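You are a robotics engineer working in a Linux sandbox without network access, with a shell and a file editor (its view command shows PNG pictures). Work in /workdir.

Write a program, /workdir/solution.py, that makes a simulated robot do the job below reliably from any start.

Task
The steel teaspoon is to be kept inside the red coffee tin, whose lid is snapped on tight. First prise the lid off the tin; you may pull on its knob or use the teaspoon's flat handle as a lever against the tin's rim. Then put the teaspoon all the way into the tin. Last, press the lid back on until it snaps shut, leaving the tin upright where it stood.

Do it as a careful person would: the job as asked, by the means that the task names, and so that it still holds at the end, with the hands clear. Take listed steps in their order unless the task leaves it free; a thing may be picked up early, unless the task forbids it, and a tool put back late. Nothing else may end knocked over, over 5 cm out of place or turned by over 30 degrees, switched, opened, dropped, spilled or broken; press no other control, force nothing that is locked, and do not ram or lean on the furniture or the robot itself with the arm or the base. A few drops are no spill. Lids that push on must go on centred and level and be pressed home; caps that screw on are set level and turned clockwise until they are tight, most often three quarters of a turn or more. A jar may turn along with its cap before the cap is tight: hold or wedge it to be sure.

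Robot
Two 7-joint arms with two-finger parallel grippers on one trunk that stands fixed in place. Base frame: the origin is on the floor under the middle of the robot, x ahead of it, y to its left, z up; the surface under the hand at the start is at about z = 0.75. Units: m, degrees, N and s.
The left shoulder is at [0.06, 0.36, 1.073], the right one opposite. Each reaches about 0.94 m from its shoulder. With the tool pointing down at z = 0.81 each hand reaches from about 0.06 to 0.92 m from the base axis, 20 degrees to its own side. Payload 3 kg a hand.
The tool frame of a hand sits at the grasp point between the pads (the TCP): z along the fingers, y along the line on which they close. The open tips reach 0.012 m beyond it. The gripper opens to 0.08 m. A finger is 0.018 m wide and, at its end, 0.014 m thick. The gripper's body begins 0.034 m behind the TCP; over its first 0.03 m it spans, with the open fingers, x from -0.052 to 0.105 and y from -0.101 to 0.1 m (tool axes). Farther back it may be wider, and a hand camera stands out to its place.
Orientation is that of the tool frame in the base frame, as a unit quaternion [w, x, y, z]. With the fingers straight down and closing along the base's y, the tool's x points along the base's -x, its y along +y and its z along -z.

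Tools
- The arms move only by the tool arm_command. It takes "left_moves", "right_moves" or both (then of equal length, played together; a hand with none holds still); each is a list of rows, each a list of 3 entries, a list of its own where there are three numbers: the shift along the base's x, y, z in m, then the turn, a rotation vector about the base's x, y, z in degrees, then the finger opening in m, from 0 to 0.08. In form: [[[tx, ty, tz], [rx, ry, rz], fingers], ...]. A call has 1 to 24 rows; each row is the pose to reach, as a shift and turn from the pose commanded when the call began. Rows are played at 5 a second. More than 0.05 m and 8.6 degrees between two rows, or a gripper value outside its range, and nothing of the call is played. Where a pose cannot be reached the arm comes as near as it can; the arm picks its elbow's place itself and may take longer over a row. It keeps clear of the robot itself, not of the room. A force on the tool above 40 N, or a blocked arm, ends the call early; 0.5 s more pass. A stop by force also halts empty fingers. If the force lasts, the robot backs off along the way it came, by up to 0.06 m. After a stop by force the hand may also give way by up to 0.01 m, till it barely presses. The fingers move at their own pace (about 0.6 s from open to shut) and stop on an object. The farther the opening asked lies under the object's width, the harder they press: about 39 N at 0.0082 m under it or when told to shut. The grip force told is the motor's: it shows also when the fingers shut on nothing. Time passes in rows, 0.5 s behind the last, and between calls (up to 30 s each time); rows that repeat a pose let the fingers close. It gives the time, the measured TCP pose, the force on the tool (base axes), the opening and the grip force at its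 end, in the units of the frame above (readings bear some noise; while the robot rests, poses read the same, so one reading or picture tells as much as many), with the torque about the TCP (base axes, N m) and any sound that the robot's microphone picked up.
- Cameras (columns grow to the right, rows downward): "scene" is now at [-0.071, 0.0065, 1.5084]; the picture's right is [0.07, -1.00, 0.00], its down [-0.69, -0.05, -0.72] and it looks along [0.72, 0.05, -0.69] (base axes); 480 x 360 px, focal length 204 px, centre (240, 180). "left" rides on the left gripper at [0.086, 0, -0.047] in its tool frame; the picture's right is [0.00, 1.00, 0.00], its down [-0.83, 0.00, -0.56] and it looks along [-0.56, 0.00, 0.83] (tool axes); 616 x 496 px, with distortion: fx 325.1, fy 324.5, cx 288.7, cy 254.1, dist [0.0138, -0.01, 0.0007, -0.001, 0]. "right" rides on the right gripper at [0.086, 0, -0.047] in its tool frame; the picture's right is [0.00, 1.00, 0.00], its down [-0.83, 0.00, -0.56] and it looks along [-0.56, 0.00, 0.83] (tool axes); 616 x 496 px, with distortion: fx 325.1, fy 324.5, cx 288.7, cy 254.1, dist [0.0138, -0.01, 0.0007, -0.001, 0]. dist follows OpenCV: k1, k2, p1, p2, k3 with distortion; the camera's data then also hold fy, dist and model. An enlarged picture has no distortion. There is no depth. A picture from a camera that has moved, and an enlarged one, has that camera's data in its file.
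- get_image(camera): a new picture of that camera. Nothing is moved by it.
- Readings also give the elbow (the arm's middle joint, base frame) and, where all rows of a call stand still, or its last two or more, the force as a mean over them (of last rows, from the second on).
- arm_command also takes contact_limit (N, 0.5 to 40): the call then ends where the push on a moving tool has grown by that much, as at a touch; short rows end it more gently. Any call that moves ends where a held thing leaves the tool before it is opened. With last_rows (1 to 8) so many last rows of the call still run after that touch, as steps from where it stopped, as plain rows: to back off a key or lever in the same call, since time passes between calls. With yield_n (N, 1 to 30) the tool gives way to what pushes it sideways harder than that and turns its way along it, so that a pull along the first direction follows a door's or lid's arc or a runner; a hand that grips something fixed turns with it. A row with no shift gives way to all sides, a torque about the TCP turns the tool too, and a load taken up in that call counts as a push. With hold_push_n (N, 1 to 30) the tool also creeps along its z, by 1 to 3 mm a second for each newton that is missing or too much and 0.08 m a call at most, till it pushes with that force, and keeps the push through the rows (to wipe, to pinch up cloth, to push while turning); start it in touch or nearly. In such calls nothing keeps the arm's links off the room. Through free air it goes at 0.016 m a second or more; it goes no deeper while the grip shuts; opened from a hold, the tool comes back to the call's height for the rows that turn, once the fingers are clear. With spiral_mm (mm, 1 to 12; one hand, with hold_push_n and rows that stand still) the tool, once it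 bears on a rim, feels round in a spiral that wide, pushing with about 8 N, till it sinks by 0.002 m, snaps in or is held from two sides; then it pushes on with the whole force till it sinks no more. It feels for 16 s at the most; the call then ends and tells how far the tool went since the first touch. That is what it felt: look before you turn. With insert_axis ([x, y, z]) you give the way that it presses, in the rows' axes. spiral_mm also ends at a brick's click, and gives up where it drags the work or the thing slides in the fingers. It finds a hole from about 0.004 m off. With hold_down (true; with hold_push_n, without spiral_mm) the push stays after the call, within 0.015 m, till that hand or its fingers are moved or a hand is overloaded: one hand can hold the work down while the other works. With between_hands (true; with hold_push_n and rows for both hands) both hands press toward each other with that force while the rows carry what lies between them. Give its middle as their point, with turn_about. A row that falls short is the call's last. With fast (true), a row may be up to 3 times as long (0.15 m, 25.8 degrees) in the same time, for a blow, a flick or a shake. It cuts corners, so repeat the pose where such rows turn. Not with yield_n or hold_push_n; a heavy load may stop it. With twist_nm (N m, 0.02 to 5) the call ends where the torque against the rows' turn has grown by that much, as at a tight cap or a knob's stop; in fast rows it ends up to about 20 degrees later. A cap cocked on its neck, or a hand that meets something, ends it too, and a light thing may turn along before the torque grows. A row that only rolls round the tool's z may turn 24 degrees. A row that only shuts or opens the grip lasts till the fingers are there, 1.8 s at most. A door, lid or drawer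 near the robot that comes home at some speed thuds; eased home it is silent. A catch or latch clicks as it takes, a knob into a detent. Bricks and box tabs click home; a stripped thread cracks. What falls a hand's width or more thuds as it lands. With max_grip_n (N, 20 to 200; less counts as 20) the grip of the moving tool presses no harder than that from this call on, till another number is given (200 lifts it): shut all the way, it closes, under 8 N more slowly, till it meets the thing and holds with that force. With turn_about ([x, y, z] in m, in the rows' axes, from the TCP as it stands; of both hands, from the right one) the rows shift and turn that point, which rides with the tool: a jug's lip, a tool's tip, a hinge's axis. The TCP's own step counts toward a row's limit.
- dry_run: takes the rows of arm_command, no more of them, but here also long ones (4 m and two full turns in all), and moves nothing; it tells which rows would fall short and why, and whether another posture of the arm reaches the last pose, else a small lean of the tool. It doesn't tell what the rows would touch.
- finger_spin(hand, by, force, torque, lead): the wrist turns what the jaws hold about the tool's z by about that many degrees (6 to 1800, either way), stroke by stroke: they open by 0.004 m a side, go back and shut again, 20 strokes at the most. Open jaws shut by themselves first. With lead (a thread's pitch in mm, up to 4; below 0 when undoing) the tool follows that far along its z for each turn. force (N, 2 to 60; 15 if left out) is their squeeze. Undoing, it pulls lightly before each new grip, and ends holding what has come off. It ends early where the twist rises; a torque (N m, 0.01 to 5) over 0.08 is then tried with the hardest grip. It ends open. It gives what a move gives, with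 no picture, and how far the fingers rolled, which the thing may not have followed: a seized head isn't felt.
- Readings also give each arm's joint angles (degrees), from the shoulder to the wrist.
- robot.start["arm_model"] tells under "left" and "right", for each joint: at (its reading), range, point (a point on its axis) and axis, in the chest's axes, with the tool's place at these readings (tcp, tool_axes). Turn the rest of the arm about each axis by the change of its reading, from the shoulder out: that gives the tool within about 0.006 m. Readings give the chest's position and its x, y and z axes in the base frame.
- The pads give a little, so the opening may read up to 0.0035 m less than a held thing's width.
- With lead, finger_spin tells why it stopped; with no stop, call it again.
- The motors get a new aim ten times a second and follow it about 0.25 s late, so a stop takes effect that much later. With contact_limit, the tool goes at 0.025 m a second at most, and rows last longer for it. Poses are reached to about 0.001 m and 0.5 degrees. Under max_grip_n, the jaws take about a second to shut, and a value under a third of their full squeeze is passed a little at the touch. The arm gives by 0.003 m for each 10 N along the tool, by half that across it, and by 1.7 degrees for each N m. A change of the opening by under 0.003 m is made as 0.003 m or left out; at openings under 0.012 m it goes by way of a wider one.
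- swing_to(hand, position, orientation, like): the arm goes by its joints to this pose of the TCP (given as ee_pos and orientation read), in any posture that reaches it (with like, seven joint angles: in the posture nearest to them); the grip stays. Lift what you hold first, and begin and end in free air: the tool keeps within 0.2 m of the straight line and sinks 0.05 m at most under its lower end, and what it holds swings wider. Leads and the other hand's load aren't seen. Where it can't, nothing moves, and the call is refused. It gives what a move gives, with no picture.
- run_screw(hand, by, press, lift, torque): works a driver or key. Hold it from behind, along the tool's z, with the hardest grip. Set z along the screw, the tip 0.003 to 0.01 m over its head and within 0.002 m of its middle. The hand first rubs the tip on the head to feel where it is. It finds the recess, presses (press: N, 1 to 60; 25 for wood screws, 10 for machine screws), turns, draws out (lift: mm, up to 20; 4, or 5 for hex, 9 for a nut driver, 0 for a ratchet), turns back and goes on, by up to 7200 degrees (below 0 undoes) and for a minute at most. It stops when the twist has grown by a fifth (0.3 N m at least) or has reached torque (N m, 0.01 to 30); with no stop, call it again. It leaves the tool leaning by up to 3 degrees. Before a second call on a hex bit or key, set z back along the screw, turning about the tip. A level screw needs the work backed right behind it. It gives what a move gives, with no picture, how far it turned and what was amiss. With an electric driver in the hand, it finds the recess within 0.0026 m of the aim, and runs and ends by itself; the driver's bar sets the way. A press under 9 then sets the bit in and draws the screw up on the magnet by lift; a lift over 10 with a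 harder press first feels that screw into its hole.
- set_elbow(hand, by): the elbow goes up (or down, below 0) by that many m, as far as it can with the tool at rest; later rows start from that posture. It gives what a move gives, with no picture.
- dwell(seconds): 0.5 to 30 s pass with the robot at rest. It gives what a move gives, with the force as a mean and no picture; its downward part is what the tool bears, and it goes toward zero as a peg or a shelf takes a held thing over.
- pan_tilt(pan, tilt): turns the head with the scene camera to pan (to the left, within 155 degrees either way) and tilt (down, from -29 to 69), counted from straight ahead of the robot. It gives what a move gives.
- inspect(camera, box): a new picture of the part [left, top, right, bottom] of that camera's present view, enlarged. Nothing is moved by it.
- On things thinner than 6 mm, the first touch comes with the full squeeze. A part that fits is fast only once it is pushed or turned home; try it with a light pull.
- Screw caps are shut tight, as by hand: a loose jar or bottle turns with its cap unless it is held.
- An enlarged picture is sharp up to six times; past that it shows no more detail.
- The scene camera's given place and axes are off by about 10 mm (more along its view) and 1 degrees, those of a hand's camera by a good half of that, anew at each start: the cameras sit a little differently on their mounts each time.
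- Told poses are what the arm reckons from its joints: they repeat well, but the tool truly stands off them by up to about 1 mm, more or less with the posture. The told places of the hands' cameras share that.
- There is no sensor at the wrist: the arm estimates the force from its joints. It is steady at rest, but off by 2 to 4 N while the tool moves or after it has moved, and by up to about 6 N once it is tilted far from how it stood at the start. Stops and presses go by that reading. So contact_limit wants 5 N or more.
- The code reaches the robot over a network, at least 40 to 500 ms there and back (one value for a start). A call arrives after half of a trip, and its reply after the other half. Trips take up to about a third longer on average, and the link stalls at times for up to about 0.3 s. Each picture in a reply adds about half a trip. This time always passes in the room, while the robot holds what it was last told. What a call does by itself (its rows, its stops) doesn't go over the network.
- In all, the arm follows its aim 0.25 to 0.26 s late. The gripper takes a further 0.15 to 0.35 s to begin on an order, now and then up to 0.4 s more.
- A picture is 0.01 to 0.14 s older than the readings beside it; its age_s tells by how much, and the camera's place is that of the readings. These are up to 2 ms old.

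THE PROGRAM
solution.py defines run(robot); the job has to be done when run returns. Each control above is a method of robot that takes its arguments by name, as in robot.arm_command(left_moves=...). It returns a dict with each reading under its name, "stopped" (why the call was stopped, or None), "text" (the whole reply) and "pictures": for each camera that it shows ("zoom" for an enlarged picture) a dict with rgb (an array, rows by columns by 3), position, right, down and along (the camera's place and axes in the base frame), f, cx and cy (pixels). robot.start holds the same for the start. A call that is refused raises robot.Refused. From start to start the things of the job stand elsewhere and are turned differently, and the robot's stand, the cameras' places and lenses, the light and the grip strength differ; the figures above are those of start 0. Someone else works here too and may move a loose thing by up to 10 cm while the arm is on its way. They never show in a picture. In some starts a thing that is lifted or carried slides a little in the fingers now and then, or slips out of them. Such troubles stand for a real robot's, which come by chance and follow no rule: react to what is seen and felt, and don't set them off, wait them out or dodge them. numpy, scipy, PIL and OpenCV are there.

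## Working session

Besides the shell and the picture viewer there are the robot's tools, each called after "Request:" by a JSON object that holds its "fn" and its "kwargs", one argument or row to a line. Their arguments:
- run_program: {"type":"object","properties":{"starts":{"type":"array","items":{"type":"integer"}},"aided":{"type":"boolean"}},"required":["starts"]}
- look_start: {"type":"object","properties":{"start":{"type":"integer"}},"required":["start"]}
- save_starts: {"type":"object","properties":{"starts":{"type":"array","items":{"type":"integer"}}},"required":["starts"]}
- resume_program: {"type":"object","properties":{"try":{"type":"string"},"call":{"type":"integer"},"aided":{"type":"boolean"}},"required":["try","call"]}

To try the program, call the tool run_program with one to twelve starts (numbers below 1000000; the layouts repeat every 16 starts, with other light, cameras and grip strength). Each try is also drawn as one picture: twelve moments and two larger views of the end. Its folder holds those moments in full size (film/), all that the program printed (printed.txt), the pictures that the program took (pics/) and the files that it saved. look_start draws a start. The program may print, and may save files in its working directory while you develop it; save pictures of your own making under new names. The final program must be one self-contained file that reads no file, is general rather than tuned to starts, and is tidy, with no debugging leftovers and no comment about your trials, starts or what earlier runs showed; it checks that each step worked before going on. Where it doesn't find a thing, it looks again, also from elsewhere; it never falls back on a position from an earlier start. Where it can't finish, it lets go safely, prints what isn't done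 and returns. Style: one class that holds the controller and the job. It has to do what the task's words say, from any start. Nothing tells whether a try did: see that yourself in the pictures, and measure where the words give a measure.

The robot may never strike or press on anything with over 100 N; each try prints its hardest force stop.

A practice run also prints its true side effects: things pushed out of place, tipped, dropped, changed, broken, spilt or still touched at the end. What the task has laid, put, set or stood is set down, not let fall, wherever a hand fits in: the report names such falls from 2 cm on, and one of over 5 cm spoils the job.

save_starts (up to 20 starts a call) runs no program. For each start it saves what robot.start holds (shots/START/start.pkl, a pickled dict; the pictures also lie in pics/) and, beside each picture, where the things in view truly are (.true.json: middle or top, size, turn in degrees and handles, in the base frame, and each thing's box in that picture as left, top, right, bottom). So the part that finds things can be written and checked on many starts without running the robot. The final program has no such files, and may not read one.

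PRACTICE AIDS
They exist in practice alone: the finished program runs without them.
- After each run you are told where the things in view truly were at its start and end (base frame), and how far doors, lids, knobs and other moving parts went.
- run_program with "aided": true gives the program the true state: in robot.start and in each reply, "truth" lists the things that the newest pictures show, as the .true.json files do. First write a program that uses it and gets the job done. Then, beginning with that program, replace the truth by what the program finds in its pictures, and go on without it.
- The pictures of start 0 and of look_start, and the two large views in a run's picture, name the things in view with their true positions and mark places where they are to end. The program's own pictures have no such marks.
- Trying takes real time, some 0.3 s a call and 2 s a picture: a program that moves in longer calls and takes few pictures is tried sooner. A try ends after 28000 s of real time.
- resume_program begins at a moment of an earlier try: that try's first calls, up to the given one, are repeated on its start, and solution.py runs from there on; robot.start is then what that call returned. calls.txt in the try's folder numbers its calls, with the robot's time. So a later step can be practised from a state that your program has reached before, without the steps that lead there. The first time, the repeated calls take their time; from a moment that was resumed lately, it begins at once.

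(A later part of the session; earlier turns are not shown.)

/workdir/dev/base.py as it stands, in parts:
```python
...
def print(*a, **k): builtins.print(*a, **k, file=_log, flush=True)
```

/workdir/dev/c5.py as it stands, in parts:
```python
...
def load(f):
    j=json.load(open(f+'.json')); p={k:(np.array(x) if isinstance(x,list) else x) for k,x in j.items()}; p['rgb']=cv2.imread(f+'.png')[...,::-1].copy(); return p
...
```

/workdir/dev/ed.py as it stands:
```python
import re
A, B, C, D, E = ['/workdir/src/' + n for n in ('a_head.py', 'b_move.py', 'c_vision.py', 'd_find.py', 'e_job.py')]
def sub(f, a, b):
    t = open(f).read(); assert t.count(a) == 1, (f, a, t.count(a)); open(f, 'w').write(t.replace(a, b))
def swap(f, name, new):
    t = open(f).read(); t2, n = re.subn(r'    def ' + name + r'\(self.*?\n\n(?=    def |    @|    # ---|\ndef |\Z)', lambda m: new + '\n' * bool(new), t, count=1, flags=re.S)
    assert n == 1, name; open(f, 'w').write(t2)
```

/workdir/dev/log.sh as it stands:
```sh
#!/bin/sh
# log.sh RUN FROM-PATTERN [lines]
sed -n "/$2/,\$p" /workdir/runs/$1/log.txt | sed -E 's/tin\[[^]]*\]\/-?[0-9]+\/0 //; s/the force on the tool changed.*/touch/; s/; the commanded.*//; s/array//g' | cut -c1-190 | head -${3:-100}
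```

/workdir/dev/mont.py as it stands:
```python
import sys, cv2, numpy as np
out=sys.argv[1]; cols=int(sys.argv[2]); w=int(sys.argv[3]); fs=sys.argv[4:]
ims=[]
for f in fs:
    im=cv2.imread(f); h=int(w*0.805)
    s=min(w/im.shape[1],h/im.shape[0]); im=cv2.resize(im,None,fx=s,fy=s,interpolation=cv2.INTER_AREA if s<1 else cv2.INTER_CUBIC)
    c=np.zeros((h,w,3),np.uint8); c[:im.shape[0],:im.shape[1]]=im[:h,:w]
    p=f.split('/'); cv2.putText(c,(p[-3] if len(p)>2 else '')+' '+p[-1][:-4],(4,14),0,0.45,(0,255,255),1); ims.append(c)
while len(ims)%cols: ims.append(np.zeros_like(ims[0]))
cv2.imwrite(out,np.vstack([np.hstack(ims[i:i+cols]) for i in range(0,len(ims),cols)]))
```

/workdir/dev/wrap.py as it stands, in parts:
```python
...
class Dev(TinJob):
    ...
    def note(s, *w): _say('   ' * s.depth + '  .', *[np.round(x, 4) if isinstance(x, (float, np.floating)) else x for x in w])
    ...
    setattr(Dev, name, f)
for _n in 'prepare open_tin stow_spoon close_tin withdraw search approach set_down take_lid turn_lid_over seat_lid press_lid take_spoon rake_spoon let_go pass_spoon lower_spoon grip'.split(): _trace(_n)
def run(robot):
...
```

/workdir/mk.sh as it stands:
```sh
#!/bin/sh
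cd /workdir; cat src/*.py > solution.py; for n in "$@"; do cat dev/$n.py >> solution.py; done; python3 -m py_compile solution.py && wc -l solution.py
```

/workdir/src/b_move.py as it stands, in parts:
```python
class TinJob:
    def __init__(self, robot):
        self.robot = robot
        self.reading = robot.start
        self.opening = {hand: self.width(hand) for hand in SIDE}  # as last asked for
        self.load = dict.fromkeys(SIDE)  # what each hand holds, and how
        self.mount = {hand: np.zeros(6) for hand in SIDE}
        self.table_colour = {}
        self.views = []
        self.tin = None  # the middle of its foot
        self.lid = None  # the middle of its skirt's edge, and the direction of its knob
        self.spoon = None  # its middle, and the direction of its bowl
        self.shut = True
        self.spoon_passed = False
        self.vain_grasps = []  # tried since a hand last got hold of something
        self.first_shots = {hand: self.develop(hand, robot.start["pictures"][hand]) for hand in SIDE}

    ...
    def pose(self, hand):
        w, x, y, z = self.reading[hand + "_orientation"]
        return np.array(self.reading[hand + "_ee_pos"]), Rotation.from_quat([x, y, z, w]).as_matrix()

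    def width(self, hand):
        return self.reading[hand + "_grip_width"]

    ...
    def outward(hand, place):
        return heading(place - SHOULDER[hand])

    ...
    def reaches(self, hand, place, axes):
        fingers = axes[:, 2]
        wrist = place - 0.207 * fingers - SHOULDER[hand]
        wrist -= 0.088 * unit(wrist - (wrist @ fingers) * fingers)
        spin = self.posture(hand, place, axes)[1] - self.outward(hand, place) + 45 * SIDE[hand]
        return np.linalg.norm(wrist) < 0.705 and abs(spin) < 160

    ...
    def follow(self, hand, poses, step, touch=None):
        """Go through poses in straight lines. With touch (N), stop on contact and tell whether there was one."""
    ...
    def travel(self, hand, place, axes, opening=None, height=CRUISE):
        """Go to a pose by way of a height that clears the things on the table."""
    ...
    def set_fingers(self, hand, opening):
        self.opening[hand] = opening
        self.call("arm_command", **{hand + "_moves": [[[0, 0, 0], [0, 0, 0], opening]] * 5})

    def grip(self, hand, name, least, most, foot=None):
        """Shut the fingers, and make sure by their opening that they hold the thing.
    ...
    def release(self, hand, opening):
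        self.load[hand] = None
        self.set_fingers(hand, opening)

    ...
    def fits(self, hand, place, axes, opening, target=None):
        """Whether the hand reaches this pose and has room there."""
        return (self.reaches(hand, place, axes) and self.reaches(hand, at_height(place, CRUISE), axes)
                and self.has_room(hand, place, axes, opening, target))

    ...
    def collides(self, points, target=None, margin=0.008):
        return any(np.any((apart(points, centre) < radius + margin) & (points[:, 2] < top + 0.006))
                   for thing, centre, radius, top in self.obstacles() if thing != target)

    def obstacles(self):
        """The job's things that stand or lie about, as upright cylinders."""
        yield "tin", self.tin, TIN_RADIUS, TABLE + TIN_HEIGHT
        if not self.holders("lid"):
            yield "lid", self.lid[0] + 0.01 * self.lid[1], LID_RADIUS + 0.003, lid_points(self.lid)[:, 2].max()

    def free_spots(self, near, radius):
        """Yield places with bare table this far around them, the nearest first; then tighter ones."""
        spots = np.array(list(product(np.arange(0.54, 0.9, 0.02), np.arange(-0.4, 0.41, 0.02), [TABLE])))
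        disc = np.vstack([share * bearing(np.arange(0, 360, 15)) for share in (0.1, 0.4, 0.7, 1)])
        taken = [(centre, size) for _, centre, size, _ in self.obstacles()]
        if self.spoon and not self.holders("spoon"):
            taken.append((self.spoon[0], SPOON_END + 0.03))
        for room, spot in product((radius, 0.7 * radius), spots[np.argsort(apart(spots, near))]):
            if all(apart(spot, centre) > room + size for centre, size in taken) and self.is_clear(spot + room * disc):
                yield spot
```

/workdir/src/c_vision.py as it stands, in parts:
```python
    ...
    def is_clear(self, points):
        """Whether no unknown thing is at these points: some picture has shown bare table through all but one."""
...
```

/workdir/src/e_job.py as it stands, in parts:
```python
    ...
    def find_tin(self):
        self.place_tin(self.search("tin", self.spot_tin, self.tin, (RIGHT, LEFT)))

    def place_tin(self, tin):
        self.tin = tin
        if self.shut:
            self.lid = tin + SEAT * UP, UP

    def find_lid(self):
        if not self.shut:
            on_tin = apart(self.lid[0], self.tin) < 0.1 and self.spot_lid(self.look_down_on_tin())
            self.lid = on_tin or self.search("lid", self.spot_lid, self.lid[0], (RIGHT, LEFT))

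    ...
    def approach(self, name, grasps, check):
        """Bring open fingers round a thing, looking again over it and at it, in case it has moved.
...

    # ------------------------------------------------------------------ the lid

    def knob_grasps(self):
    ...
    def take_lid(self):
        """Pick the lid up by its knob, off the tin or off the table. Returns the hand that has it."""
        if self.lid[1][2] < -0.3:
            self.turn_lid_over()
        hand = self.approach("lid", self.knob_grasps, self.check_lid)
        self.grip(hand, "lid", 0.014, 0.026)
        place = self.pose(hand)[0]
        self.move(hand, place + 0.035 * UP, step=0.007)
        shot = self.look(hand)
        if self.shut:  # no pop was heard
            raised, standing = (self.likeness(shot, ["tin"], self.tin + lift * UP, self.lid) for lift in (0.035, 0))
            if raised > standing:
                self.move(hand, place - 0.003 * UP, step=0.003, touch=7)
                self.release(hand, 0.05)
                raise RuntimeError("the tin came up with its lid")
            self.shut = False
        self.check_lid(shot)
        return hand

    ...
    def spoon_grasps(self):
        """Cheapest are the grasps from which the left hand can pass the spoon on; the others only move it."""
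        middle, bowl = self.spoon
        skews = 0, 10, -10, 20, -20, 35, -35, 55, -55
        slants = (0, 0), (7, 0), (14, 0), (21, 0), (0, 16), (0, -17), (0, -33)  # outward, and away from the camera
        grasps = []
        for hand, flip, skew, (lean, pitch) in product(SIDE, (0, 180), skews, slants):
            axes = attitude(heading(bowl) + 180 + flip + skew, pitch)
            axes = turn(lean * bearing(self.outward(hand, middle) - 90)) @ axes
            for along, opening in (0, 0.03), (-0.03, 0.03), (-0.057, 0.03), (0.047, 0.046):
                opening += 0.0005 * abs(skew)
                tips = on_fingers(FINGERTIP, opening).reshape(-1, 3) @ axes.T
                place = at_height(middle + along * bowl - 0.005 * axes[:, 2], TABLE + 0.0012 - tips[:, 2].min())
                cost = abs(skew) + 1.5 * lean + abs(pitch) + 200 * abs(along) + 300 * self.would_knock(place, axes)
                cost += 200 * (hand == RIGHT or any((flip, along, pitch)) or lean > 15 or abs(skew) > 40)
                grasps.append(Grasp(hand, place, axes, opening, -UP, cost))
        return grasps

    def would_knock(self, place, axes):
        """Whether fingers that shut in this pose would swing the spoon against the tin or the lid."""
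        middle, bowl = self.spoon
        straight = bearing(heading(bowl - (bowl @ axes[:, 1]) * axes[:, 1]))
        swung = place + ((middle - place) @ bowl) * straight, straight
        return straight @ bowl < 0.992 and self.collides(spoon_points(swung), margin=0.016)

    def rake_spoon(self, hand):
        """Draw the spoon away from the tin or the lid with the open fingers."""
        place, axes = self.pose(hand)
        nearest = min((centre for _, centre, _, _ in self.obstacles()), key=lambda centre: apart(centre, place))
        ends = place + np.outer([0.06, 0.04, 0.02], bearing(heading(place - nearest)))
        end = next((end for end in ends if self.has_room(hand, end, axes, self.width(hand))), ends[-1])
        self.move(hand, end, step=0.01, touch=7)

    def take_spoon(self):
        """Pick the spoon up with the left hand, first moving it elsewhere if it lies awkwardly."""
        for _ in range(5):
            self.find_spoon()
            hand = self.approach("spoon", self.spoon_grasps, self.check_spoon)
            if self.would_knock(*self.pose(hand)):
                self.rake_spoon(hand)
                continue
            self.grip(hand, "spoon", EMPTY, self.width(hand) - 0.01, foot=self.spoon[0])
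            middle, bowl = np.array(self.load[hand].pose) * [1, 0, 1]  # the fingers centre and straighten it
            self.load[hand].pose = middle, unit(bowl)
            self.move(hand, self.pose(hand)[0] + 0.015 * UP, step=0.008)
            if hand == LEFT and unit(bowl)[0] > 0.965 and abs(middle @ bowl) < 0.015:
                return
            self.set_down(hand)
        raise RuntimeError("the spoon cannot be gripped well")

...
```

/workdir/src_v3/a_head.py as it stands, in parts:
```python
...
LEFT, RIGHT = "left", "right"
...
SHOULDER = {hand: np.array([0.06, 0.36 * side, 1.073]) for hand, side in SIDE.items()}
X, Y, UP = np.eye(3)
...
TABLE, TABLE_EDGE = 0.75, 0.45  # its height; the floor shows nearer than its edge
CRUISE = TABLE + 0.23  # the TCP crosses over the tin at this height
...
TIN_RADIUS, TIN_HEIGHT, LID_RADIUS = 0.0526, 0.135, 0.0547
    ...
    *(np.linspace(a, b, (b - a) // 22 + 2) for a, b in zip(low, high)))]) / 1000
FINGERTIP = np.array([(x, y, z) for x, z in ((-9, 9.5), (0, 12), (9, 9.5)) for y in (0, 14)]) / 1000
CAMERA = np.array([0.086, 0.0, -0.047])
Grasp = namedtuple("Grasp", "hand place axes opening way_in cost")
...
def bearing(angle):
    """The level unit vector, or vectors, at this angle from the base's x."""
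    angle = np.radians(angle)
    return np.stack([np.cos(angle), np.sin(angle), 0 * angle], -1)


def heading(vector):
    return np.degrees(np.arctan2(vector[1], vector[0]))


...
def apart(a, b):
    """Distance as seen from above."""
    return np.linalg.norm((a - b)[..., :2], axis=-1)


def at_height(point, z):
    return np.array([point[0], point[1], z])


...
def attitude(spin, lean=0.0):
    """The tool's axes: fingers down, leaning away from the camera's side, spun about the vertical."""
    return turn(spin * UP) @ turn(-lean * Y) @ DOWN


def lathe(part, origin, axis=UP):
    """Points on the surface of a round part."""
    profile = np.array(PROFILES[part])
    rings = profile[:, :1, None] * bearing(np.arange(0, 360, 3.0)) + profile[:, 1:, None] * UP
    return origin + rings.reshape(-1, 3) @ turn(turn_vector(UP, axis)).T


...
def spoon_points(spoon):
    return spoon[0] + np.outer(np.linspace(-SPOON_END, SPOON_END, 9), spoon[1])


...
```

```bash
cd /workdir && grep -n -A1 "passed its limit" runs/031*/log.txt | cut -c1-220; cat > dev/t19.py <<'E'
import pickle,sys,numpy as np
from scipy.spatial.transform import Rotation as R
np.set_printoptions(precision=4,suppress=True)
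for f in sys.argv[1:]:
    d=pickle.load(open(f,'rb')); h=d['cam']; r=d['read']; w,x,y,z=r[h+'_orientation']; A=R.from_quat([x,y,z,w]).as_matrix()
    print(f[-22:],h,r[h+'_ee_pos'],'z of axes',A[2],'w',r[h+'_grip_width'],'F',r[h+'_contact_force'],'M',r[h+'_moment'],r[h+'_joint angles'])
E
python3 dev/t19.py runs/031_start46/s0{23,26,29,32,35}.pkl runs/031_start43/s0{19,22,25,31}.pkl; python3 dev/mont.py my/m.png 3 520 runs/031_start46/s0{23,28,29}.png runs/031_start43/s0{18,19}.png runs/031_start45/s013.png
```

```text
runs/031_start39/log.txt:38:  . #34 stopped in row 4 (left hand): the force on the tool passed its limit at 40 N (the readings are from after the stop); the commanded pose is now the mea
runs/031_start39/log.txt-39-take_spoon t=54 #36
--
runs/031_start39/log.txt:170:        . #181 stopped in row 7 (left hand): the force on the tool passed its limit at 40 N (the readings are from after the stop); the commanded pose is now the mea
runs/031_start39/log.txt-171-        . shot 50 left #182 [ 0.6087 -0.016   0.7643] tin[0.687, -0.131, 0.817]/-146/0 oon[0.663, -0.032, 0.757]/-16/5 lid[0.599, -0.321, 0.772]/-144/0
--
runs/031_start40/log.txt:113:  . #116 stopped in row 4 (left hand): the force on the tool passed its limit at 40 N (the readings are from after the stop); the commanded pose is now the mea
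runs/031_start40/log.txt-114-  . #117 left hand out of reach, approached as far as the arm can: row 3 (row 3: the arm is stretched; short by 0.03 m and 0.0 degrees)
--
runs/031_start46/log.txt:99:        . #90 stopped in row 6 (left hand): the force on the tool passed its limit at 40 N (the readings are from after the stop); the commanded pose is now the mea
runs/031_start46/log.txt-100-        . shot 29 left #91 [0.7036 0.0668 0.7643] tin[0.773, -0.009, 0.817]/67/0 oon[0.701, 0.01, 0.757]/-92/5 lid[0.637, -0.201, 0.772]/65/0
--
runs/031_start46/log.txt:239:        . #229 stopped in row 6 (left hand): the force on the tool passed its limit at 40 N (the readings are from after the stop); the commanded pose is now the mea
runs/031_start46/log.txt-240-        . shot 69 left #230 [0.7041 0.0673 0.7644] tin[0.773, -0.009, 0.817]/67/0 oon[0.701, 0.01, 0.757]/-92/5 lid[0.637, -0.201, 0.772]/65/0
s/031_start46/s023.pkl left [0.7046, 0.0653, 0.7726] z of axes [-0.2089  0.2938 -0.9328] w 0.0352 F [-1.0, -1.9, 1.5] M [0.16, -0.18, -0.13] [21.3, 47.6, 3.3, 102.4, -1.2, 9.0, -59.8]
s/031_start46/s026.pkl right [0.705, 0.0659, 0.7649] z of axes [-0.2766 -0.     -0.961 ] w 0.047 F [-1.9, 0.7, 2.8] M [0.04, -0.04, -0.02] [30.7, 69.1, 10.8, 54.4, -30.1, 61.4, 108.7]
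s/031_start46/s029.pkl left [0.7036, 0.0668, 0.7643] z of axes [-0.2745  0.0001 -0.9616] w 0.0572 F [0.0, 1.0, 2.0] M [-0.06, -0.04, -0.21] [19.7, 48.7, 4.9, 98.9, 1.7, 17.1, -17.2]
s/031_start46/s032.pkl left [0.7041, 0.0648, 0.7726] z of axes [-0.1983  0.2917 -0.9357] w 0.0352 F [-1.3, -0.3, -0.3] M [-0.11, -0.25, -0.01] [16.4, 48.0, 7.2, 101.9, -14.9, 10.1, -49.3]
s/031_start46/s035.pkl right [0.7056, 0.0649, 0.7649] z of axes [-0.2749  0.0002 -0.9615] w 0.0475 F [0.4, -1.5, 1.7] M [0.0, 0.23, 0.03] [31.7, 68.9, 8.8, 54.4, -27.9, 61.1, 108.4]
s/031_start43/s019.pkl left [0.6926, 0.0457, 0.7643] z of axes [-0.2744 -0.0022 -0.9616] w 0.0629 F [-1.1, -0.8, 3.9] M [0.26, 0.14, 0.07] [10.4, 50.9, 16.2, 95.4, 0.4, 25.1, -53.3]
s/031_start43/s022.pkl right [0.6927, 0.0451, 0.7644] z of axes [-0.2741  0.0022 -0.9617] w 0.0634 F [0.3, -2.0, 3.8] M [0.17, 0.19, 0.23] [32.4, 65.0, 5.6, 60.9, -23.4, 60.9, 119.1]
s/031_start43/s025.pkl left [0.6923, 0.046, 0.7646] z of axes [-0.2699  0.0038 -0.9629] w 0.0629 F [0.7, 0.9, 1.3] M [0.03, 0.24, 0.05] [9.7, 51.0, 17.0, 95.6, -1.9, 24.8, -51.5]
s/031_start43/s031.pkl left [0.6929, 0.0458, 0.7641] z of axes [-0.2762 -0.0018 -0.9611] w 0.0631 F [-0.6, -0.5, 0.0] M [0.17, 0.02, 0.11] [7.1, 51.8, 19.6, 95.4, -5.6, 25.0, -49.2]
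```

View /workdir/my/m.png

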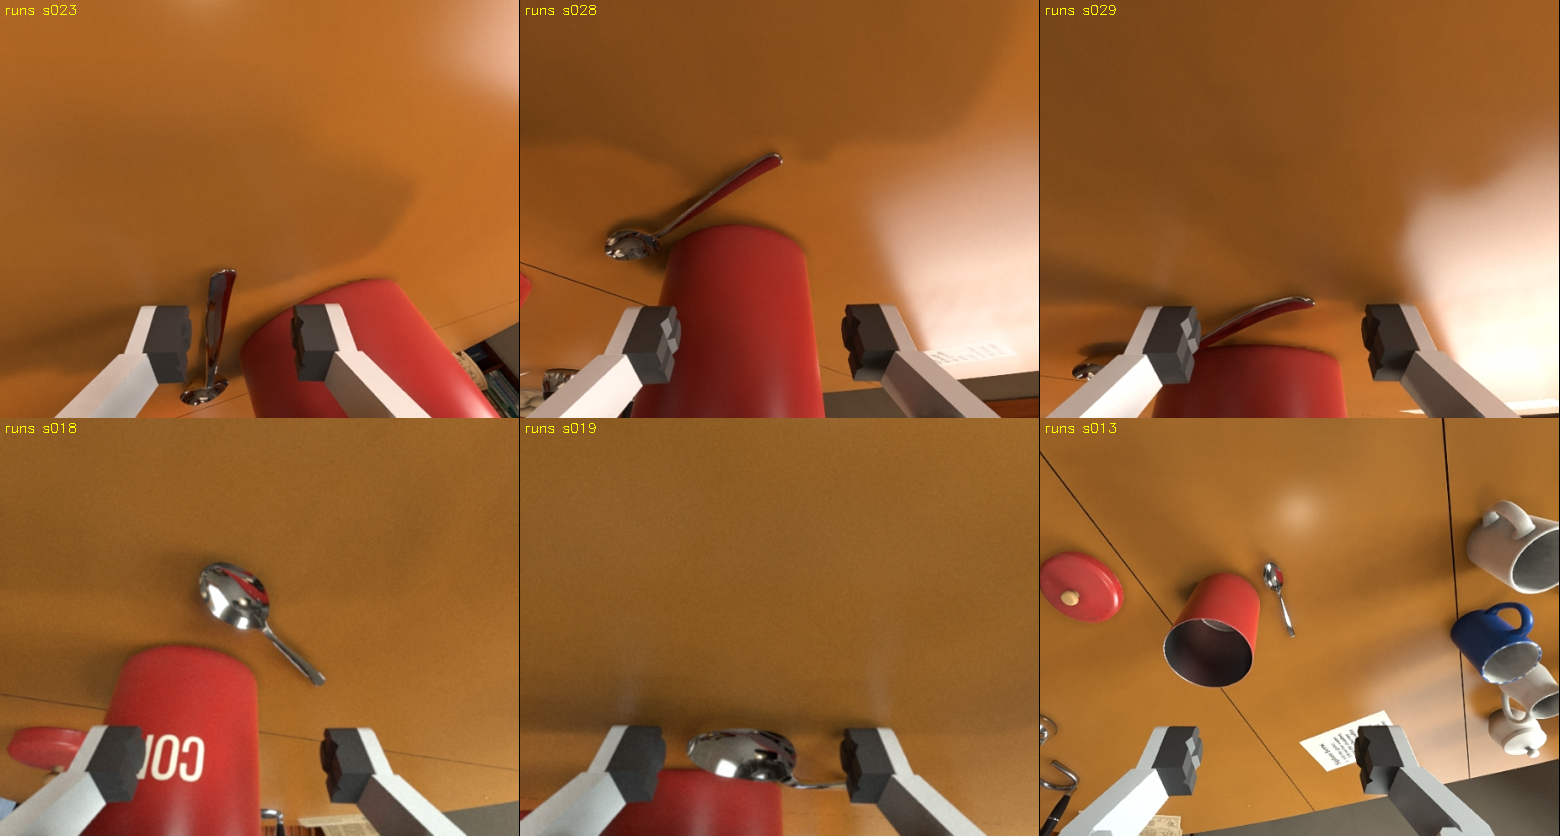

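```bash
cd /workdir/dev && cat > e9.py <<'E'
from ed import *
sub(A, "FINGERTIP = np.array([(x, y, z) for x, z in ((-9, 9.5), (0, 12), (9, 9.5)) for y in (0, 14)]) / 1000",
       "FINGERTIP = np.array(list(product((-9, 9), (0, 14), [12]))) / 1000")
swap(E, 'rake_spoon', '')
sub(E, '''                cost = abs(skew) + 1.5 * lean + abs(pitch) + 200 * abs(along) + 300 * self.would_knock(place, axes)
''', '''                cost = np.inf if self.would_knock(place, axes) else abs(skew) + 1.5 * lean + abs(pitch) + 200 * abs(along)
''')
sub(E, '''            hand = self.approach("spoon", self.spoon_grasps, self.check_spoon)
            if self.would_knock(*self.pose(hand)):
                self.rake_spoon(hand)
                continue
''', '''            if self.is_wedged():
                self.slide_tin(self.spots_beside_tin())
                continue
            hand = self.approach("spoon", self.spoon_grasps, self.check_spoon)
''')
sub(E, '''    def take_spoon(self):''', '''    def is_wedged(self):
        """Whether the spoon lies so near the tin that no hand gets at it."""
        return apart(self.spoon[0], self.tin) < 0.16 and not any(
            grasp.cost < np.inf and self.fits(*grasp[:4]) for grasp in self.spoon_grasps())

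    def take_spoon(self):''')
sub(E, '''    # ------------------------------------------------------------------ the lid
''', '''    # ------------------------------------------------------------------ the tin

    def spots_beside_tin(self):
        """Free places for the tin, a hand's width farther from the spoon."""
        away = heading(self.tin - min(spoon_points(self.spoon), key=lambda point: apart(point, self.tin)))
        spots = self.tin + 0.1 * bearing(away + np.array([0, 30, -30, 60, -60, 90, -90]))
        return [spot for spot in spots if spot[0] > TABLE_EDGE + 0.1 and apart(spot, SHOULDER[RIGHT]) < 0.87
                and not self.collides(lathe("tin", spot), "tin") and self.is_clear(lathe("tin", spot)[::5])]

    def slide_tin(self, spots):
        """Pinch the open tin by its wall, and slide it to the first of these spots to which the right hand can."""
        for spot, side, lean in product(spots, (1, -1), (0, 8, 16, 24)):
            axes = attitude(self.outward(RIGHT, self.tin), lean)
            wall = side * TIN_RADIUS * axes[:, 1] + (TIN_HEIGHT - 0.006) * UP
            if all(self.fits(RIGHT, foot + wall, axes, 0.024, "tin") for foot in (self.tin, spot)):
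                break
        else:
            raise RuntimeError("there is no room to slide the tin")
        self.approach("tin", lambda: [Grasp(RIGHT, self.tin + wall, axes, 0.024, -UP, 0)], self.check_tin)
        self.set_fingers(RIGHT, 0.0)
        self.note("wall", self.width(RIGHT))
        try:
            self.follow(RIGHT, [(foot + wall + 0.002 * UP, axes) for foot in (self.tin, spot)] + [(spot + wall, axes)], 0.01)
        finally:
            self.set_fingers(RIGHT, 0.024)
        self.tin = spot
        self.find_tin()
        self.note("slid", (self.tin - spot) * 1000)

    # ------------------------------------------------------------------ the lid
''')
sub(B, '''        self.lid = None  # the middle of its skirt''', '''        self.tin_home = None  # where it stood when it was opened
        self.lid = None  # the middle of its skirt''')
sub(B, '''        taken = [(centre, size) for _, centre, size, _ in self.obstacles()]
''', '''        taken = [(centre, size) for _, centre, size, _ in self.obstacles()] + [(self.tin_home, TIN_RADIUS)]
''')
sub(E, '''        hand = self.approach("lid", self.knob_grasps, self.check_lid)
        self.grip(hand, "lid", 0.014, 0.026)
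''', '''        hand = self.approach("lid", self.knob_grasps, self.check_lid)
        if self.tin_home is None:
            self.tin_home = self.tin
        self.grip(hand, "lid", 0.014, 0.026)
''')
sub(E, '''        if self.shut:
            return
        self.find_lid()
''', '''        if self.shut:
            return
        self.find_lid()
        if apart(self.tin, self.tin_home) > 0.02:
            self.slide_tin([self.tin_home])
''')
E
python3 e9.py && cd .. && sed -i "s/rake_spoon/slide_tin/" dev/wrap.py && cat > dev/beside.py <<'E'
# stage: the spoon lands right beside the tin, then the job goes on
_take = Dev.take_spoon
def _take2(s):
    _take(s)
    if getattr(s, 'staged', 0): return
    rng = np.random.default_rng(int(s.reading['clock'] * 1000))
    for _ in range(200):
        a = rng.uniform(20, 250); axes = attitude(a + rng.choice([90, -90]) + rng.uniform(-20, 20))
        place = s.tin + 0.076 * bearing(a) + 0.124 * UP
        if s.reaches(LEFT, place, axes) and s.reaches(LEFT, at_height(place, CRUISE), axes): break
    else: return
    s.travel(LEFT, place, axes); s.staged = 1; s.release(LEFT, 0.03); s.note('STAGED')
    raise RuntimeError('staged drop')
Dev.take_spoon = _take2
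E
./mk.sh wrap beside
```

```text
1290 solution.py
```

Request:
{"fn": "run_program", "kwargs": {
  "starts": [45,43,46,39,47,48],
  "aided": true
}}

```text
start 45: the program ran to its end; ended at 502 s after 297 calls; force stops 0; side effects: none; picture: runs/032_start45/film.png
truly, at the start (base frame, m): red coffee tin middle [0.755, -0.028, 0.817], turned 74.0 degrees; teaspoon middle [0.633, 0.073, 0.757], turned -91.0 degrees; coffee tin lid middle [0.755, -0.028, 0.893], turned 74.0 degrees; mug middle [0.8, 0.35, 0.797], turned -160.0 degrees
truly, at the end (base frame, m): red coffee tin middle [0.763, -0.027, 0.817], turned 74.0 degrees; teaspoon middle [0.704, -0.041, 0.757], turned 94.0 degrees; coffee tin lid middle [0.64, -0.221, 0.772], turned 76.0 degrees
truly, parts that move: gas knob turns from 0 (shut) to 120 (open) degrees: 0 at the start, 0 to 0 on the way, 0 at the end; igniter button slides from 0 (shut) to 4 (open) mm: -0 at the start, -0 to -0 on the way, -0 at the end
Mishap: the spoon slipped out of the left hand.
Mishap: the spoon slipped out of the left hand.
Mishap: staged drop.
Mishap: the spoon is nowhere to be seen.
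Mishap: the spoon is nowhere to be seen.
Mishap: the spoon is nowhere to be seen.
Mishap: the spoon is nowhere to be seen.
Mishap: the spoon is nowhere to be seen.
Mishap: the spoon is nowhere to be seen.
Mishap: the spoon is nowhere to be seen.
Not done: the spoon is not in the tin, and the lid is off.
t=502 calls=297 shots=106 cpu=42

start 43: the program ran to its end; ended at 288 s after 155 calls; force stops 0; side effects: none; picture: runs/032_start43/film.png
truly, at the start (base frame, m): red coffee tin middle [0.697, -0.052, 0.817], turned -151.0 degrees; teaspoon middle [0.508, 0.042, 0.757], turned 123.0 degrees; coffee tin lid middle [0.697, -0.052, 0.893], turned -151.0 degrees; mug middle [0.8, 0.35, 0.797], turned -160.0 degrees
truly, at the end (base frame, m): red coffee tin middle [0.693, -0.05, 0.817], turned -158.0 degrees; teaspoon middle [0.692, -0.051, 0.804], turned 22.0 degrees; coffee tin lid middle [0.693, -0.05, 0.892], turned -136.0 degrees
Mishap: the spoon slipped out of the left hand.
Mishap: staged drop.
The spoon is in the shut tin.
t=288 calls=155 shots=40 cpu=13

start 46: the program ran to its end; ended at 323 s after 175 calls; force stops 0; side effects: none; picture: runs/032_start46/film.png
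truly, at the start (base frame, m): red coffee tin middle [0.758, -0.005, 0.817], turned 66.0 degrees; teaspoon middle [0.698, 0.17, 0.757], turned 142.0 degrees; coffee tin lid middle [0.758, -0.005, 0.893], turned 66.0 degrees
truly, at the end (base frame, m): red coffee tin middle [0.764, -0.015, 0.817], turned 67.0 degrees; teaspoon middle [0.757, -0.018, 0.81], turned 26.0 degrees
truly, parts that move: gas knob turns from 0 (shut) to 120 (open) degrees: 0 at the start, 0 to 0 on the way, 0 at the end
Mishap: staged drop.
Mishap: the spoon slipped out of the right hand.
Mishap: the lid slipped out of the right hand.
The spoon is in the shut tin.
t=323 calls=175 shots=42 cpu=15

start 39: the program ran to its end; ended at 230 s after 138 calls; force stops 0; side effects: none; picture: runs/032_start39/film.png
truly, at the start (base frame, m): red coffee tin middle [0.674, -0.112, 0.817], turned -147.0 degrees; teaspoon middle [0.652, 0.106, 0.757], turned 109.0 degrees; coffee tin lid middle [0.674, -0.112, 0.893], turned -147.0 degrees
truly, at the end (base frame, m): red coffee tin middle [0.674, -0.109, 0.817], turned -145.0 degrees; teaspoon middle [0.675, -0.11, 0.806], turned 33.0 degrees; coffee tin lid middle [0.674, -0.109, 0.892], turned -129.0 degrees
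truly, parts that move: gas knob turns from 0 (shut) to 120 (open) degrees: 0 at the start, 0 to 0 on the way, 0 at the end; igniter button slides from 0 (shut) to 4 (open) mm: -0 at the start, -0 to -0 on the way, -0 at the end
Mishap: staged drop.
The spoon is in the shut tin.
t=230 calls=138 shots=34 cpu=10

start 47: the program ran to its end; ended at 284 s after 161 calls; force stops 0; side effects: none; picture: runs/032_start47/film.png
truly, at the start (base frame, m): red coffee tin middle [0.639, -0.115, 0.817], turned 154.0 degrees; teaspoon middle [0.513, 0.065, 0.757], turned 96.0 degrees; coffee tin lid middle [0.639, -0.115, 0.893], turned 154.0 degrees
truly, at the end (base frame, m): red coffee tin middle [0.639, -0.112, 0.817], turned 156.0 degrees; teaspoon middle [0.64, -0.115, 0.806], turned 22.0 degrees; coffee tin lid middle [0.639, -0.112, 0.892], turned -100.0 degrees
truly, parts that move: gas knob turns from 0 (shut) to 120 (open) degrees: 0 at the start, 0 to 0 on the way, 0 at the end; igniter button slides from 0 (shut) to 4 (open) mm: -0 at the start, -0 to -0 on the way, -0 at the end
Mishap: staged drop.
Mishap: the spoon slipped out of the left hand.
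The spoon is in the shut tin.
t=284 calls=161 shots=39 cpu=13

start 48: the program ran to its end; ended at 155 s after 88 calls; force stops 0; side effects: none; picture: runs/032_start48/film.png
truly, at the start (base frame, m): red coffee tin middle [0.844, -0.033, 0.817], turned -160.0 degrees; teaspoon middle [0.803, 0.192, 0.757], turned 145.0 degrees; coffee tin lid middle [0.844, -0.033, 0.893], turned -160.0 degrees
truly, at the end (base frame, m): red coffee tin middle [0.844, -0.033, 0.817], turned -160.0 degrees; teaspoon middle [0.845, -0.034, 0.806], turned 43.0 degrees
truly, parts that move: gas knob turns from 0 (shut) to 120 (open) degrees: 0 at the start, 0 to 0 on the way, 0 at the end; igniter button slides from 0 (shut) to 4 (open) mm: -0 at the start, -0 to -0 on the way, -0 at the end
The spoon is in the shut tin.
t=155 calls=88 shots=22 cpu=6
```

```bash
cd /workdir && dev/log.sh 032_start45 STAGED 45; for r in 43 46 39 47; do echo "--- $r"; grep -A12 "slide_tin" runs/032_start$r/log.txt | cut -c1-200 | head -30; done
```

```text
     . STAGED
     . !!! staged drop ('left', ([ 0.6782, -0.039 ,  0.8745]), 0.0298) ('right', ([ 0.4798, -0.3599,  1.1223]), 0.0403)
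withdraw t=112 #71
stow_spoon t=116 #73
   open_tin t=116 #73
      search t=116 #73 tin
           . shot 23 right #75 [ 0.6728 -0.068   1.0911] oon[0.704, -0.041, 0.757]/94/0 lid[0.64, -0.221, 0.772]/76/0
           . tin still [ 0.7617 -0.0265  0.75  ] 0.9458
      search t=120 #75 lid
           . shot 24 right #77 [ 0.583  -0.232   1.0889] oon[0.704, -0.041, 0.757]/94/0 lid[0.64, -0.221, 0.772]/76/0
           . lid (([ 0.6397, -0.2206,  0.7508]), ([ 0.0027, -0.0022,  1.    ])) 0.9536
   take_spoon t=122 #77
      search t=122 #77 spoon
           . shot 25 left #80 [ 0.6278 -0.0059  1.0903] oon[0.704, -0.041, 0.757]/94/0 lid[0.64, -0.221, 0.772]/76/0
           . spoon 0.6258 [ 0.7015 -0.045  97.      1.    ]
           . shot 26 left #82 [0.6931 0.1117 1.0898] oon[0.704, -0.041, 0.757]/94/0 lid[0.64, -0.221, 0.772]/76/0
           . spoon 0.5575 [   1.0145    0.4008 -168.       -1.    ]
           . shot 27 left #84 [0.4497 0.1024 1.0896] oon[0.704, -0.041, 0.757]/94/0 lid[0.64, -0.221, 0.772]/76/0
           . spoon 0.5065 [   1.0132    0.351  -163.5       1.    ]
           . shot 28 right #87 [ 0.693  -0.1113  1.0906] oon[0.704, -0.041, 0.757]/94/0 lid[0.64, -0.221, 0.772]/76/0
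           . spoon 0.6968 [ 0.703 -0.036 96.5    1.   ]
           . shot 29 right #89 [ 0.4504 -0.1047  1.0898] oon[0.704, -0.041, 0.757]/94/0 lid[0.64, -0.221, 0.772]/76/0
           . spoon 0.7082 [ 0.9683  0.412  48.5    -1.    ]
           . shot 30 left #92 [0.7396 0.3517 1.0905] oon[0.704, -0.041, 0.757]/94/0 lid[0.64, -0.221, 0.772]/76/0
           . spoon 0.5672 [  0.9859   0.3111 139.5      1.    ]
           . shot 31 left #94 [0.4406 0.3516 1.0898] oon[0.704, -0.041, 0.757]/94/0 lid[0.64, -0.221, 0.772]/76/0
           . spoon 0.4514 [ 0.7042 -0.0583 99.      1.    ]
           . shot 32 right #97 [ 0.7397 -0.3519  1.0915] oon[0.704, -0.041, 0.757]/94/0 lid[0.64, -0.221, 0.772]/76/0
           . spoon 0.5799 [  0.7019  -0.0445 -88.5      1.    ]
           . shot 33 right #99 [ 0.439  -0.3512  1.0895] oon[0.704, -0.041, 0.757]/94/0 lid[0.64, -0.221, 0.772]/76/0
           . spoon 0.5311 [ 0.7009 -0.0412 96.5     1.    ]
           . shot 34 right #103 [ 0.7182 -0.0467  0.9839] oon[0.704, -0.041, 0.757]/94/0 lid[0.64, -0.221, 0.772]/76/0
           . spoon 0.2975 [  0.7016  -0.0861 109.       1.    ]
           . !!! the spoon is nowhere to be seen ('left', ([0.4792, 0.3599, 1.1228]), 0.0398) ('right', ([ 0.7182, -0.0467,  0.9839]), 0.0605)
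withdraw t=166 #103
stow_spoon t=174 #105
   open_tin t=174 #105
      search t=174 #105 tin
           . shot 35 right #107 [ 0.6743 -0.0686  1.0903] oon[0.704, -0.041, 0.757]/94/0 lid[0.64, -0.221, 0.772]/76/0
           . tin still [ 0.7619 -0.026   0.75  ] 0.9309
      search t=176 #107 lid
           . shot 36 right #109 [ 0.5811 -0.2347  1.0892] oon[0.704, -0.041, 0.757]/94/0 lid[0.64, -0.221, 0.772]/76/0
           . lid (([ 0.6395, -0.221 ,  0.7513]), ([-0.0021, -0.0069,  1.    ])) 0.9542
   take_spoon t=178 #109
      search t=178 #109 spoon
--- 43
      slide_tin t=110 #64
         approach t=110 #64 tin
              . shot 22 right #68 [ 0.6731 -0.0133  0.956 ] tin[0.696, -0.061, 0.817]/-152/0 oon[0.745, 0.018, 0.757]/136/13 lid[0.58, -0.26, 0.772]/-151/0
              . tin still [ 0.6963 -0.0608  0.75  ] 0.9462
              . shot 23 right #71 [ 0.674  -0.0132  0.8786] tin[0.696, -0.061, 0.817]/-152/0 oon[0.745, 0.018, 0.757]/136/13 lid[0.58, -0.26, 0.772]/-151/0
              . tin still [ 0.6959 -0.0608  0.75  ] 0.9678
           . wall 0.0029
         search t=131 #74 tin
              . shot 24 right #77 [ 0.5706 -0.1538  1.0901] tin[0.622, -0.129, 0.817]/-155/0 oon[0.745, 0.018, 0.757]/136/13 lid[0.58, -0.26, 0.772]/-151/0
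              . tin still [ 0.6226 -0.1293  0.75  ] 0.9419
           . slid [-3.4601  2.5644  0.    ]
      search t=135 #77 spoon
           . shot 25 left #80 [0.6678 0.0562 1.0905] tin[0.622, -0.129, 0.817]/-155/0 oon[0.745, 0.018, 0.757]/136/13 lid[0.58, -0.26, 0.772]/-151/0
--
   slide_tin t=221 #116
      approach t=221 #116 tin
           . shot 32 right #119 [ 0.6034 -0.0802  0.9544] tin[0.622, -0.129, 0.817]/-155/0 oon[0.621, -0.13, 0.804]/24/137 lid[0.58, -0.26, 0.772]/-151/0
           . tin still [ 0.6228 -0.129   0.75  ] 0.9533
           . shot 33 right #122 [ 0.6027 -0.0811  0.8786] tin[0.622, -0.129, 0.817]/-155/0 oon[0.621, -0.13, 0.804]/24/137 lid[0.58, -0.26, 0.772]/-151/0
           . tin still [ 0.6232 -0.1293  0.75  ] 0.9408
        . wall 0.0029
      search t=239 #125 tin
           . shot 34 right #128 [ 0.6438 -0.0782  1.0909] tin[0.693, -0.05, 0.817]/-158/0 oon[0.692, -0.051, 0.804]/22/138 lid[0.58, -0.26, 0.772]/-151/0
           . tin still [ 0.6939 -0.0505  0.75  ] 0.9271
        . slid [-3.6159  1.8793  0.    ]
   take_lid t=242 #128
      approach t=242 #128 lid
--- 46
--- 39
      slide_tin t=68 #44
         approach t=68 #44 tin
              . shot 16 right #48 [ 0.6603 -0.0713  0.9538] tin[0.68, -0.12, 0.817]/-147/0 oon[0.653, -0.038, 0.757]/-146/13 lid[0.599, -0.32, 0.772]/-147/0
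              . tin still [ 0.6797 -0.1198  0.75  ] 0.9388
              . shot 17 right #51 [ 0.6606 -0.0709  0.8784] tin[0.68, -0.12, 0.817]/-147/0 oon[0.653, -0.038, 0.757]/-146/13 lid[0.599, -0.32, 0.772]/-147/0
              . tin still [ 0.6795 -0.1199  0.75  ] 0.9617
           . wall 0.0048
         search t=86 #54 tin
              . shot 18 right #57 [ 0.6853 -0.2105  1.0902] tin[0.742, -0.193, 0.817]/-147/0 oon[0.653, -0.038, 0.757]/-146/13 lid[0.599, -0.32, 0.772]/-147/0
              . tin still [ 0.7417 -0.1923  0.75  ] 0.9303
           . slid [-1.9469  3.8216  0.    ]
      search t=89 #57 spoon
           . shot 19 left #60 [ 0.6056 -0.0032  1.09  ] tin[0.742, -0.193, 0.817]/-147/0 oon[0.653, -0.038, 0.757]/-146/13 lid[0.599, -0.32, 0.772]/-147/0
--
   slide_tin t=175 #99
      approach t=175 #99 tin
           . shot 26 right #102 [ 0.7299 -0.1413  0.9538] tin[0.742, -0.193, 0.817]/-147/0 oon[0.742, -0.193, 0.806]/30/50 lid[0.599, -0.32, 0.772]/-147/0
           . tin still [ 0.7425 -0.1923  0.75  ] 0.9386
           . shot 27 right #105 [ 0.73   -0.1408  0.8792] tin[0.742, -0.193, 0.817]/-147/0 oon[0.742, -0.193, 0.806]/30/50 lid[0.599, -0.32, 0.772]/-147/0
           . tin still [ 0.7424 -0.1925  0.75  ] 0.9551
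        . wall 0.0041
      search t=191 #108 tin
           . shot 28 right #111 [ 0.6174 -0.1343  1.0899] tin[0.674, -0.11, 0.817]/-145/0 oon[0.675, -0.111, 0.806]/33/50 lid[0.599, -0.32, 0.772]/-147/0
           . tin still [ 0.6735 -0.1095  0.75  ] 0.9278
        . slid [-0.2111  2.5098  0.    ]
   take_lid t=194 #111
      approach t=194 #111 lid
--- 47
      slide_tin t=72 #44
         approach t=72 #44 tin
              . shot 16 right #48 [ 0.6184 -0.0736  0.9536] tin[0.637, -0.123, 0.817]/154/0 oon[0.679, -0.047, 0.757]/171/13 lid[0.542, -0.321, 0.772]/-117/0
              . tin still [ 0.6389 -0.122   0.75  ] 0.9424
              . shot 17 right #51 [ 0.6186 -0.0733  0.8794] tin[0.637, -0.123, 0.817]/154/0 oon[0.679, -0.047, 0.757]/171/13 lid[0.542, -0.321, 0.772]/-117/0
              . tin still [ 0.6382 -0.1222  0.75  ] 0.9624
           . wall 0.0036
         search t=91 #54 tin
              . shot 18 right #57 [ 0.5756 -0.2364  1.0901] tin[0.63, -0.221, 0.817]/153/0 oon[0.679, -0.047, 0.757]/171/13 lid[0.542, -0.321, 0.772]/-117/0
              . tin still [ 0.6322 -0.2209  0.75  ] 0.8953
           . slid [-2.2531  1.2985  0.    ]
      search t=94 #57 spoon
           . shot 19 left #60 [ 0.6259 -0.0108  1.0904] tin[0.63, -0.221, 0.817]/153/0 oon[0.679, -0.047, 0.757]/171/13 lid[0.542, -0.321, 0.772]/-117/0
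--
   slide_tin t=224 #122
      approach t=224 #122 tin
           . shot 31 right #125 [ 0.619  -0.1691  0.9544] tin[0.63, -0.221, 0.817]/153/0 oon[0.622, -0.226, 0.814]/17/85 lid[0.542, -0.321, 0.772]/-117/0
           . tin still [ 0.6318 -0.2206  0.75  ] 0.9631
           . shot 32 right #128 [ 0.6196 -0.1701  0.8785] tin[0.63, -0.221, 0.817]/153/0 oon[0.622, -0.226, 0.814]/17/85 lid[0.542, -0.321, 0.772]/-117/0
           . tin still [ 0.6313 -0.2203  0.75  ] 0.9684
        . wall 0.005
      search t=242 #131 tin
           . shot 33 right #134 [ 0.5856 -0.1374  1.0902] tin[0.64, -0.112, 0.817]/156/0 oon[0.641, -0.115, 0.806]/22/51 lid[0.542, -0.321, 0.772]/-117/0
           . tin still [ 0.6413 -0.1118  0.75  ] 0.8955
        . slid [0.7531 3.1025 0.    ]
   take_lid t=246 #134
      approach t=246 #134 lid
```

```bash
cd /workdir && python3 dev/mont.py my/m.png 3 600 runs/032_start45/s0{25,27,28,29,31,34}.png; cat dev/off.py dev/t9.py; grep -B1 -A3 "nowhere" runs/031_start39/log.txt | cut -c1-200 | head
```

```text
"offline helpers"
import sys, pickle, json, glob, time, re
import numpy as np, cv2
np.set_printoptions(precision=4, suppress=True, linewidth=170)
from scipy.spatial.transform import Rotation as Rot
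def build():
    src = ''.join(open(f).read() for f in sorted(glob.glob('/workdir/src/*.py')))
    import types; m = types.ModuleType('sol'); exec(compile(src, 'sol', 'exec'), m.__dict__); return m
M = build()
class Off(M.TinJob):
    def __init__(s):
        class R: start = pickle.load(open('/workdir/shots/0/start.pkl', 'rb'))
        super().__init__(R); s.table_colour = {}
    def note(s, *a): s.noted = a
    def develop(s, h, pic):
        sh = super().develop(h, pic); sh.rgb = pic['rgb']; return sh
    def shot(s, f, survey=True):
        r = pickle.load(open(f[:-4] + '.pkl', 'rb')); s.reading = r['read']; vars(s).update(r['state'])
        sh = s.develop(r['cam'], dict(r['pic'], rgb=cv2.imread(f[:-4] + '.png')[..., ::-1])); sh.truth = r['truth']
        return s.survey(sh) if survey else sh
    def replay(s, run, upto):
        s.views = []
        for n in range(1, upto + 1):
            mount = pickle.load(open(f'{run}/s{upto:03d}.pkl', 'rb'))['state']['mount']
            sh = s.shot(f'{run}/s{n:03d}.png', False); s.mount = mount; s.survey(sh)
        return sh
    def rec(s, f):
        r = pickle.load(open(f, 'rb')); s.reading = r['read']; sh = s.develop(r['cam'], r['pic']); sh.truth = r['truth']; return sh
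    def start(s, n, h):
        S = pickle.load(open(f'/workdir/shots/{n}/start.pkl', 'rb')); s.reading = S; sh = s.develop(h, S['pictures'][h])
        sh.truth = {o['name']: o for o in json.load(open(f'/workdir/shots/{n}/pics/000_scene.true.json'))['things']}; return sh
def before(pattern, word):
    "shots whose log entry is followed by a note beginning with word"
    out = []
    for log in sorted(glob.glob(f'/workdir/runs/{pattern}/log.txt')):
        n = None
        for l in open(log):
            m = re.search(r'\. shot (\d+)', l)
            if m: n = int(m[1])
            elif re.search(r'\. ' + word, l) and n: out.append(log[:-7] + f's{n:03d}.png'); n = None
    return out
def bgr(sh): return sh.rgb[..., ::-1].clip(0, 255).astype(np.uint8).copy()
def dots(im, uv, col=(0, 255, 0)):
    for u in uv.reshape(-1, 2):
        if np.abs(u).max() < 3000: cv2.circle(im, (int(round(u[0])), int(round(u[1]))), 1, col, -1)
def label(im, t): cv2.putText(im, t, (3, 14), 0, 0.45, (0, 255, 255), 1); return im
def mont(ims, cols, w=None, out='/workdir/my/m.png'):
    if w: ims = [cv2.resize(i, (w, int(i.shape[0] * w / i.shape[1])), interpolation=cv2.INTER_AREA) for i in ims]
    ims = list(ims)
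    while len(ims) % cols: ims.append(np.zeros_like(ims[0]))
    cv2.imwrite(out, np.vstack([np.hstack(ims[i:i + cols]) for i in range(0, len(ims), cols)]))
from off import *
J = Off()
for f in before(sys.argv[1], 'spoon'):
    try: sh = J.shot(f)
    except Exception as e: print(f, e); continue
    T = sh.truth['teaspoon']; t = np.array(T['centre']); t[2] = .75
    if sh.hand == 'right' and f.endswith(('002.png', '004.png')): continue
    J.spoon = None; J.noted = None; t0 = time.time()
    r = J.spot_spoon(sh); sc = J.noted; dt = time.time() - t0
    J.spoon = (t, M.bearing(float(T['yaw']))); J.spoon_lies_still(sh); a = J.noted[1]
    bs = []
    for d in (0.04 * J.spoon[1], -0.04 * J.spoon[1], 0.02 * np.cross(M.UP, J.spoon[1])):
        J.spoon = (t + d, J.spoon[1]); J.spoon_lies_still(sh); bs.append(J.noted[1])
    s = sc[2]
    print(f.split('/')[-2][2:], f[-7:-4], f'z={sh.tool[0][2]:.2f} tilt {T["tilt"]}', f'{sc[1]:.2f}', *([] if s is None else [((s[:2] - t[:2]) * 1000).round(), round(M.wrap(s[2] - T['yaw'])), int(s[3])]), f'still {a:.2f}', np.round(bs, 2), f'{dt:.1f}s')
        . spoon 0.2979 [  0.4326  -0.1174 -22.5      1.    ]
        . !!! the spoon is nowhere to be seen ('left', array([0.4402, 0.3515, 1.0893]), 0.0048) ('right', array([ 0.6285, -0.1305,  0.9855]), 0.0595)
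withdraw t=88 #59
   set_down t=96 #61 left
        . #64 stopped in row 6 (left hand): the force on the tool changed by as much as was asked; the commanded pose now lies on the row's line, as far along as th
```

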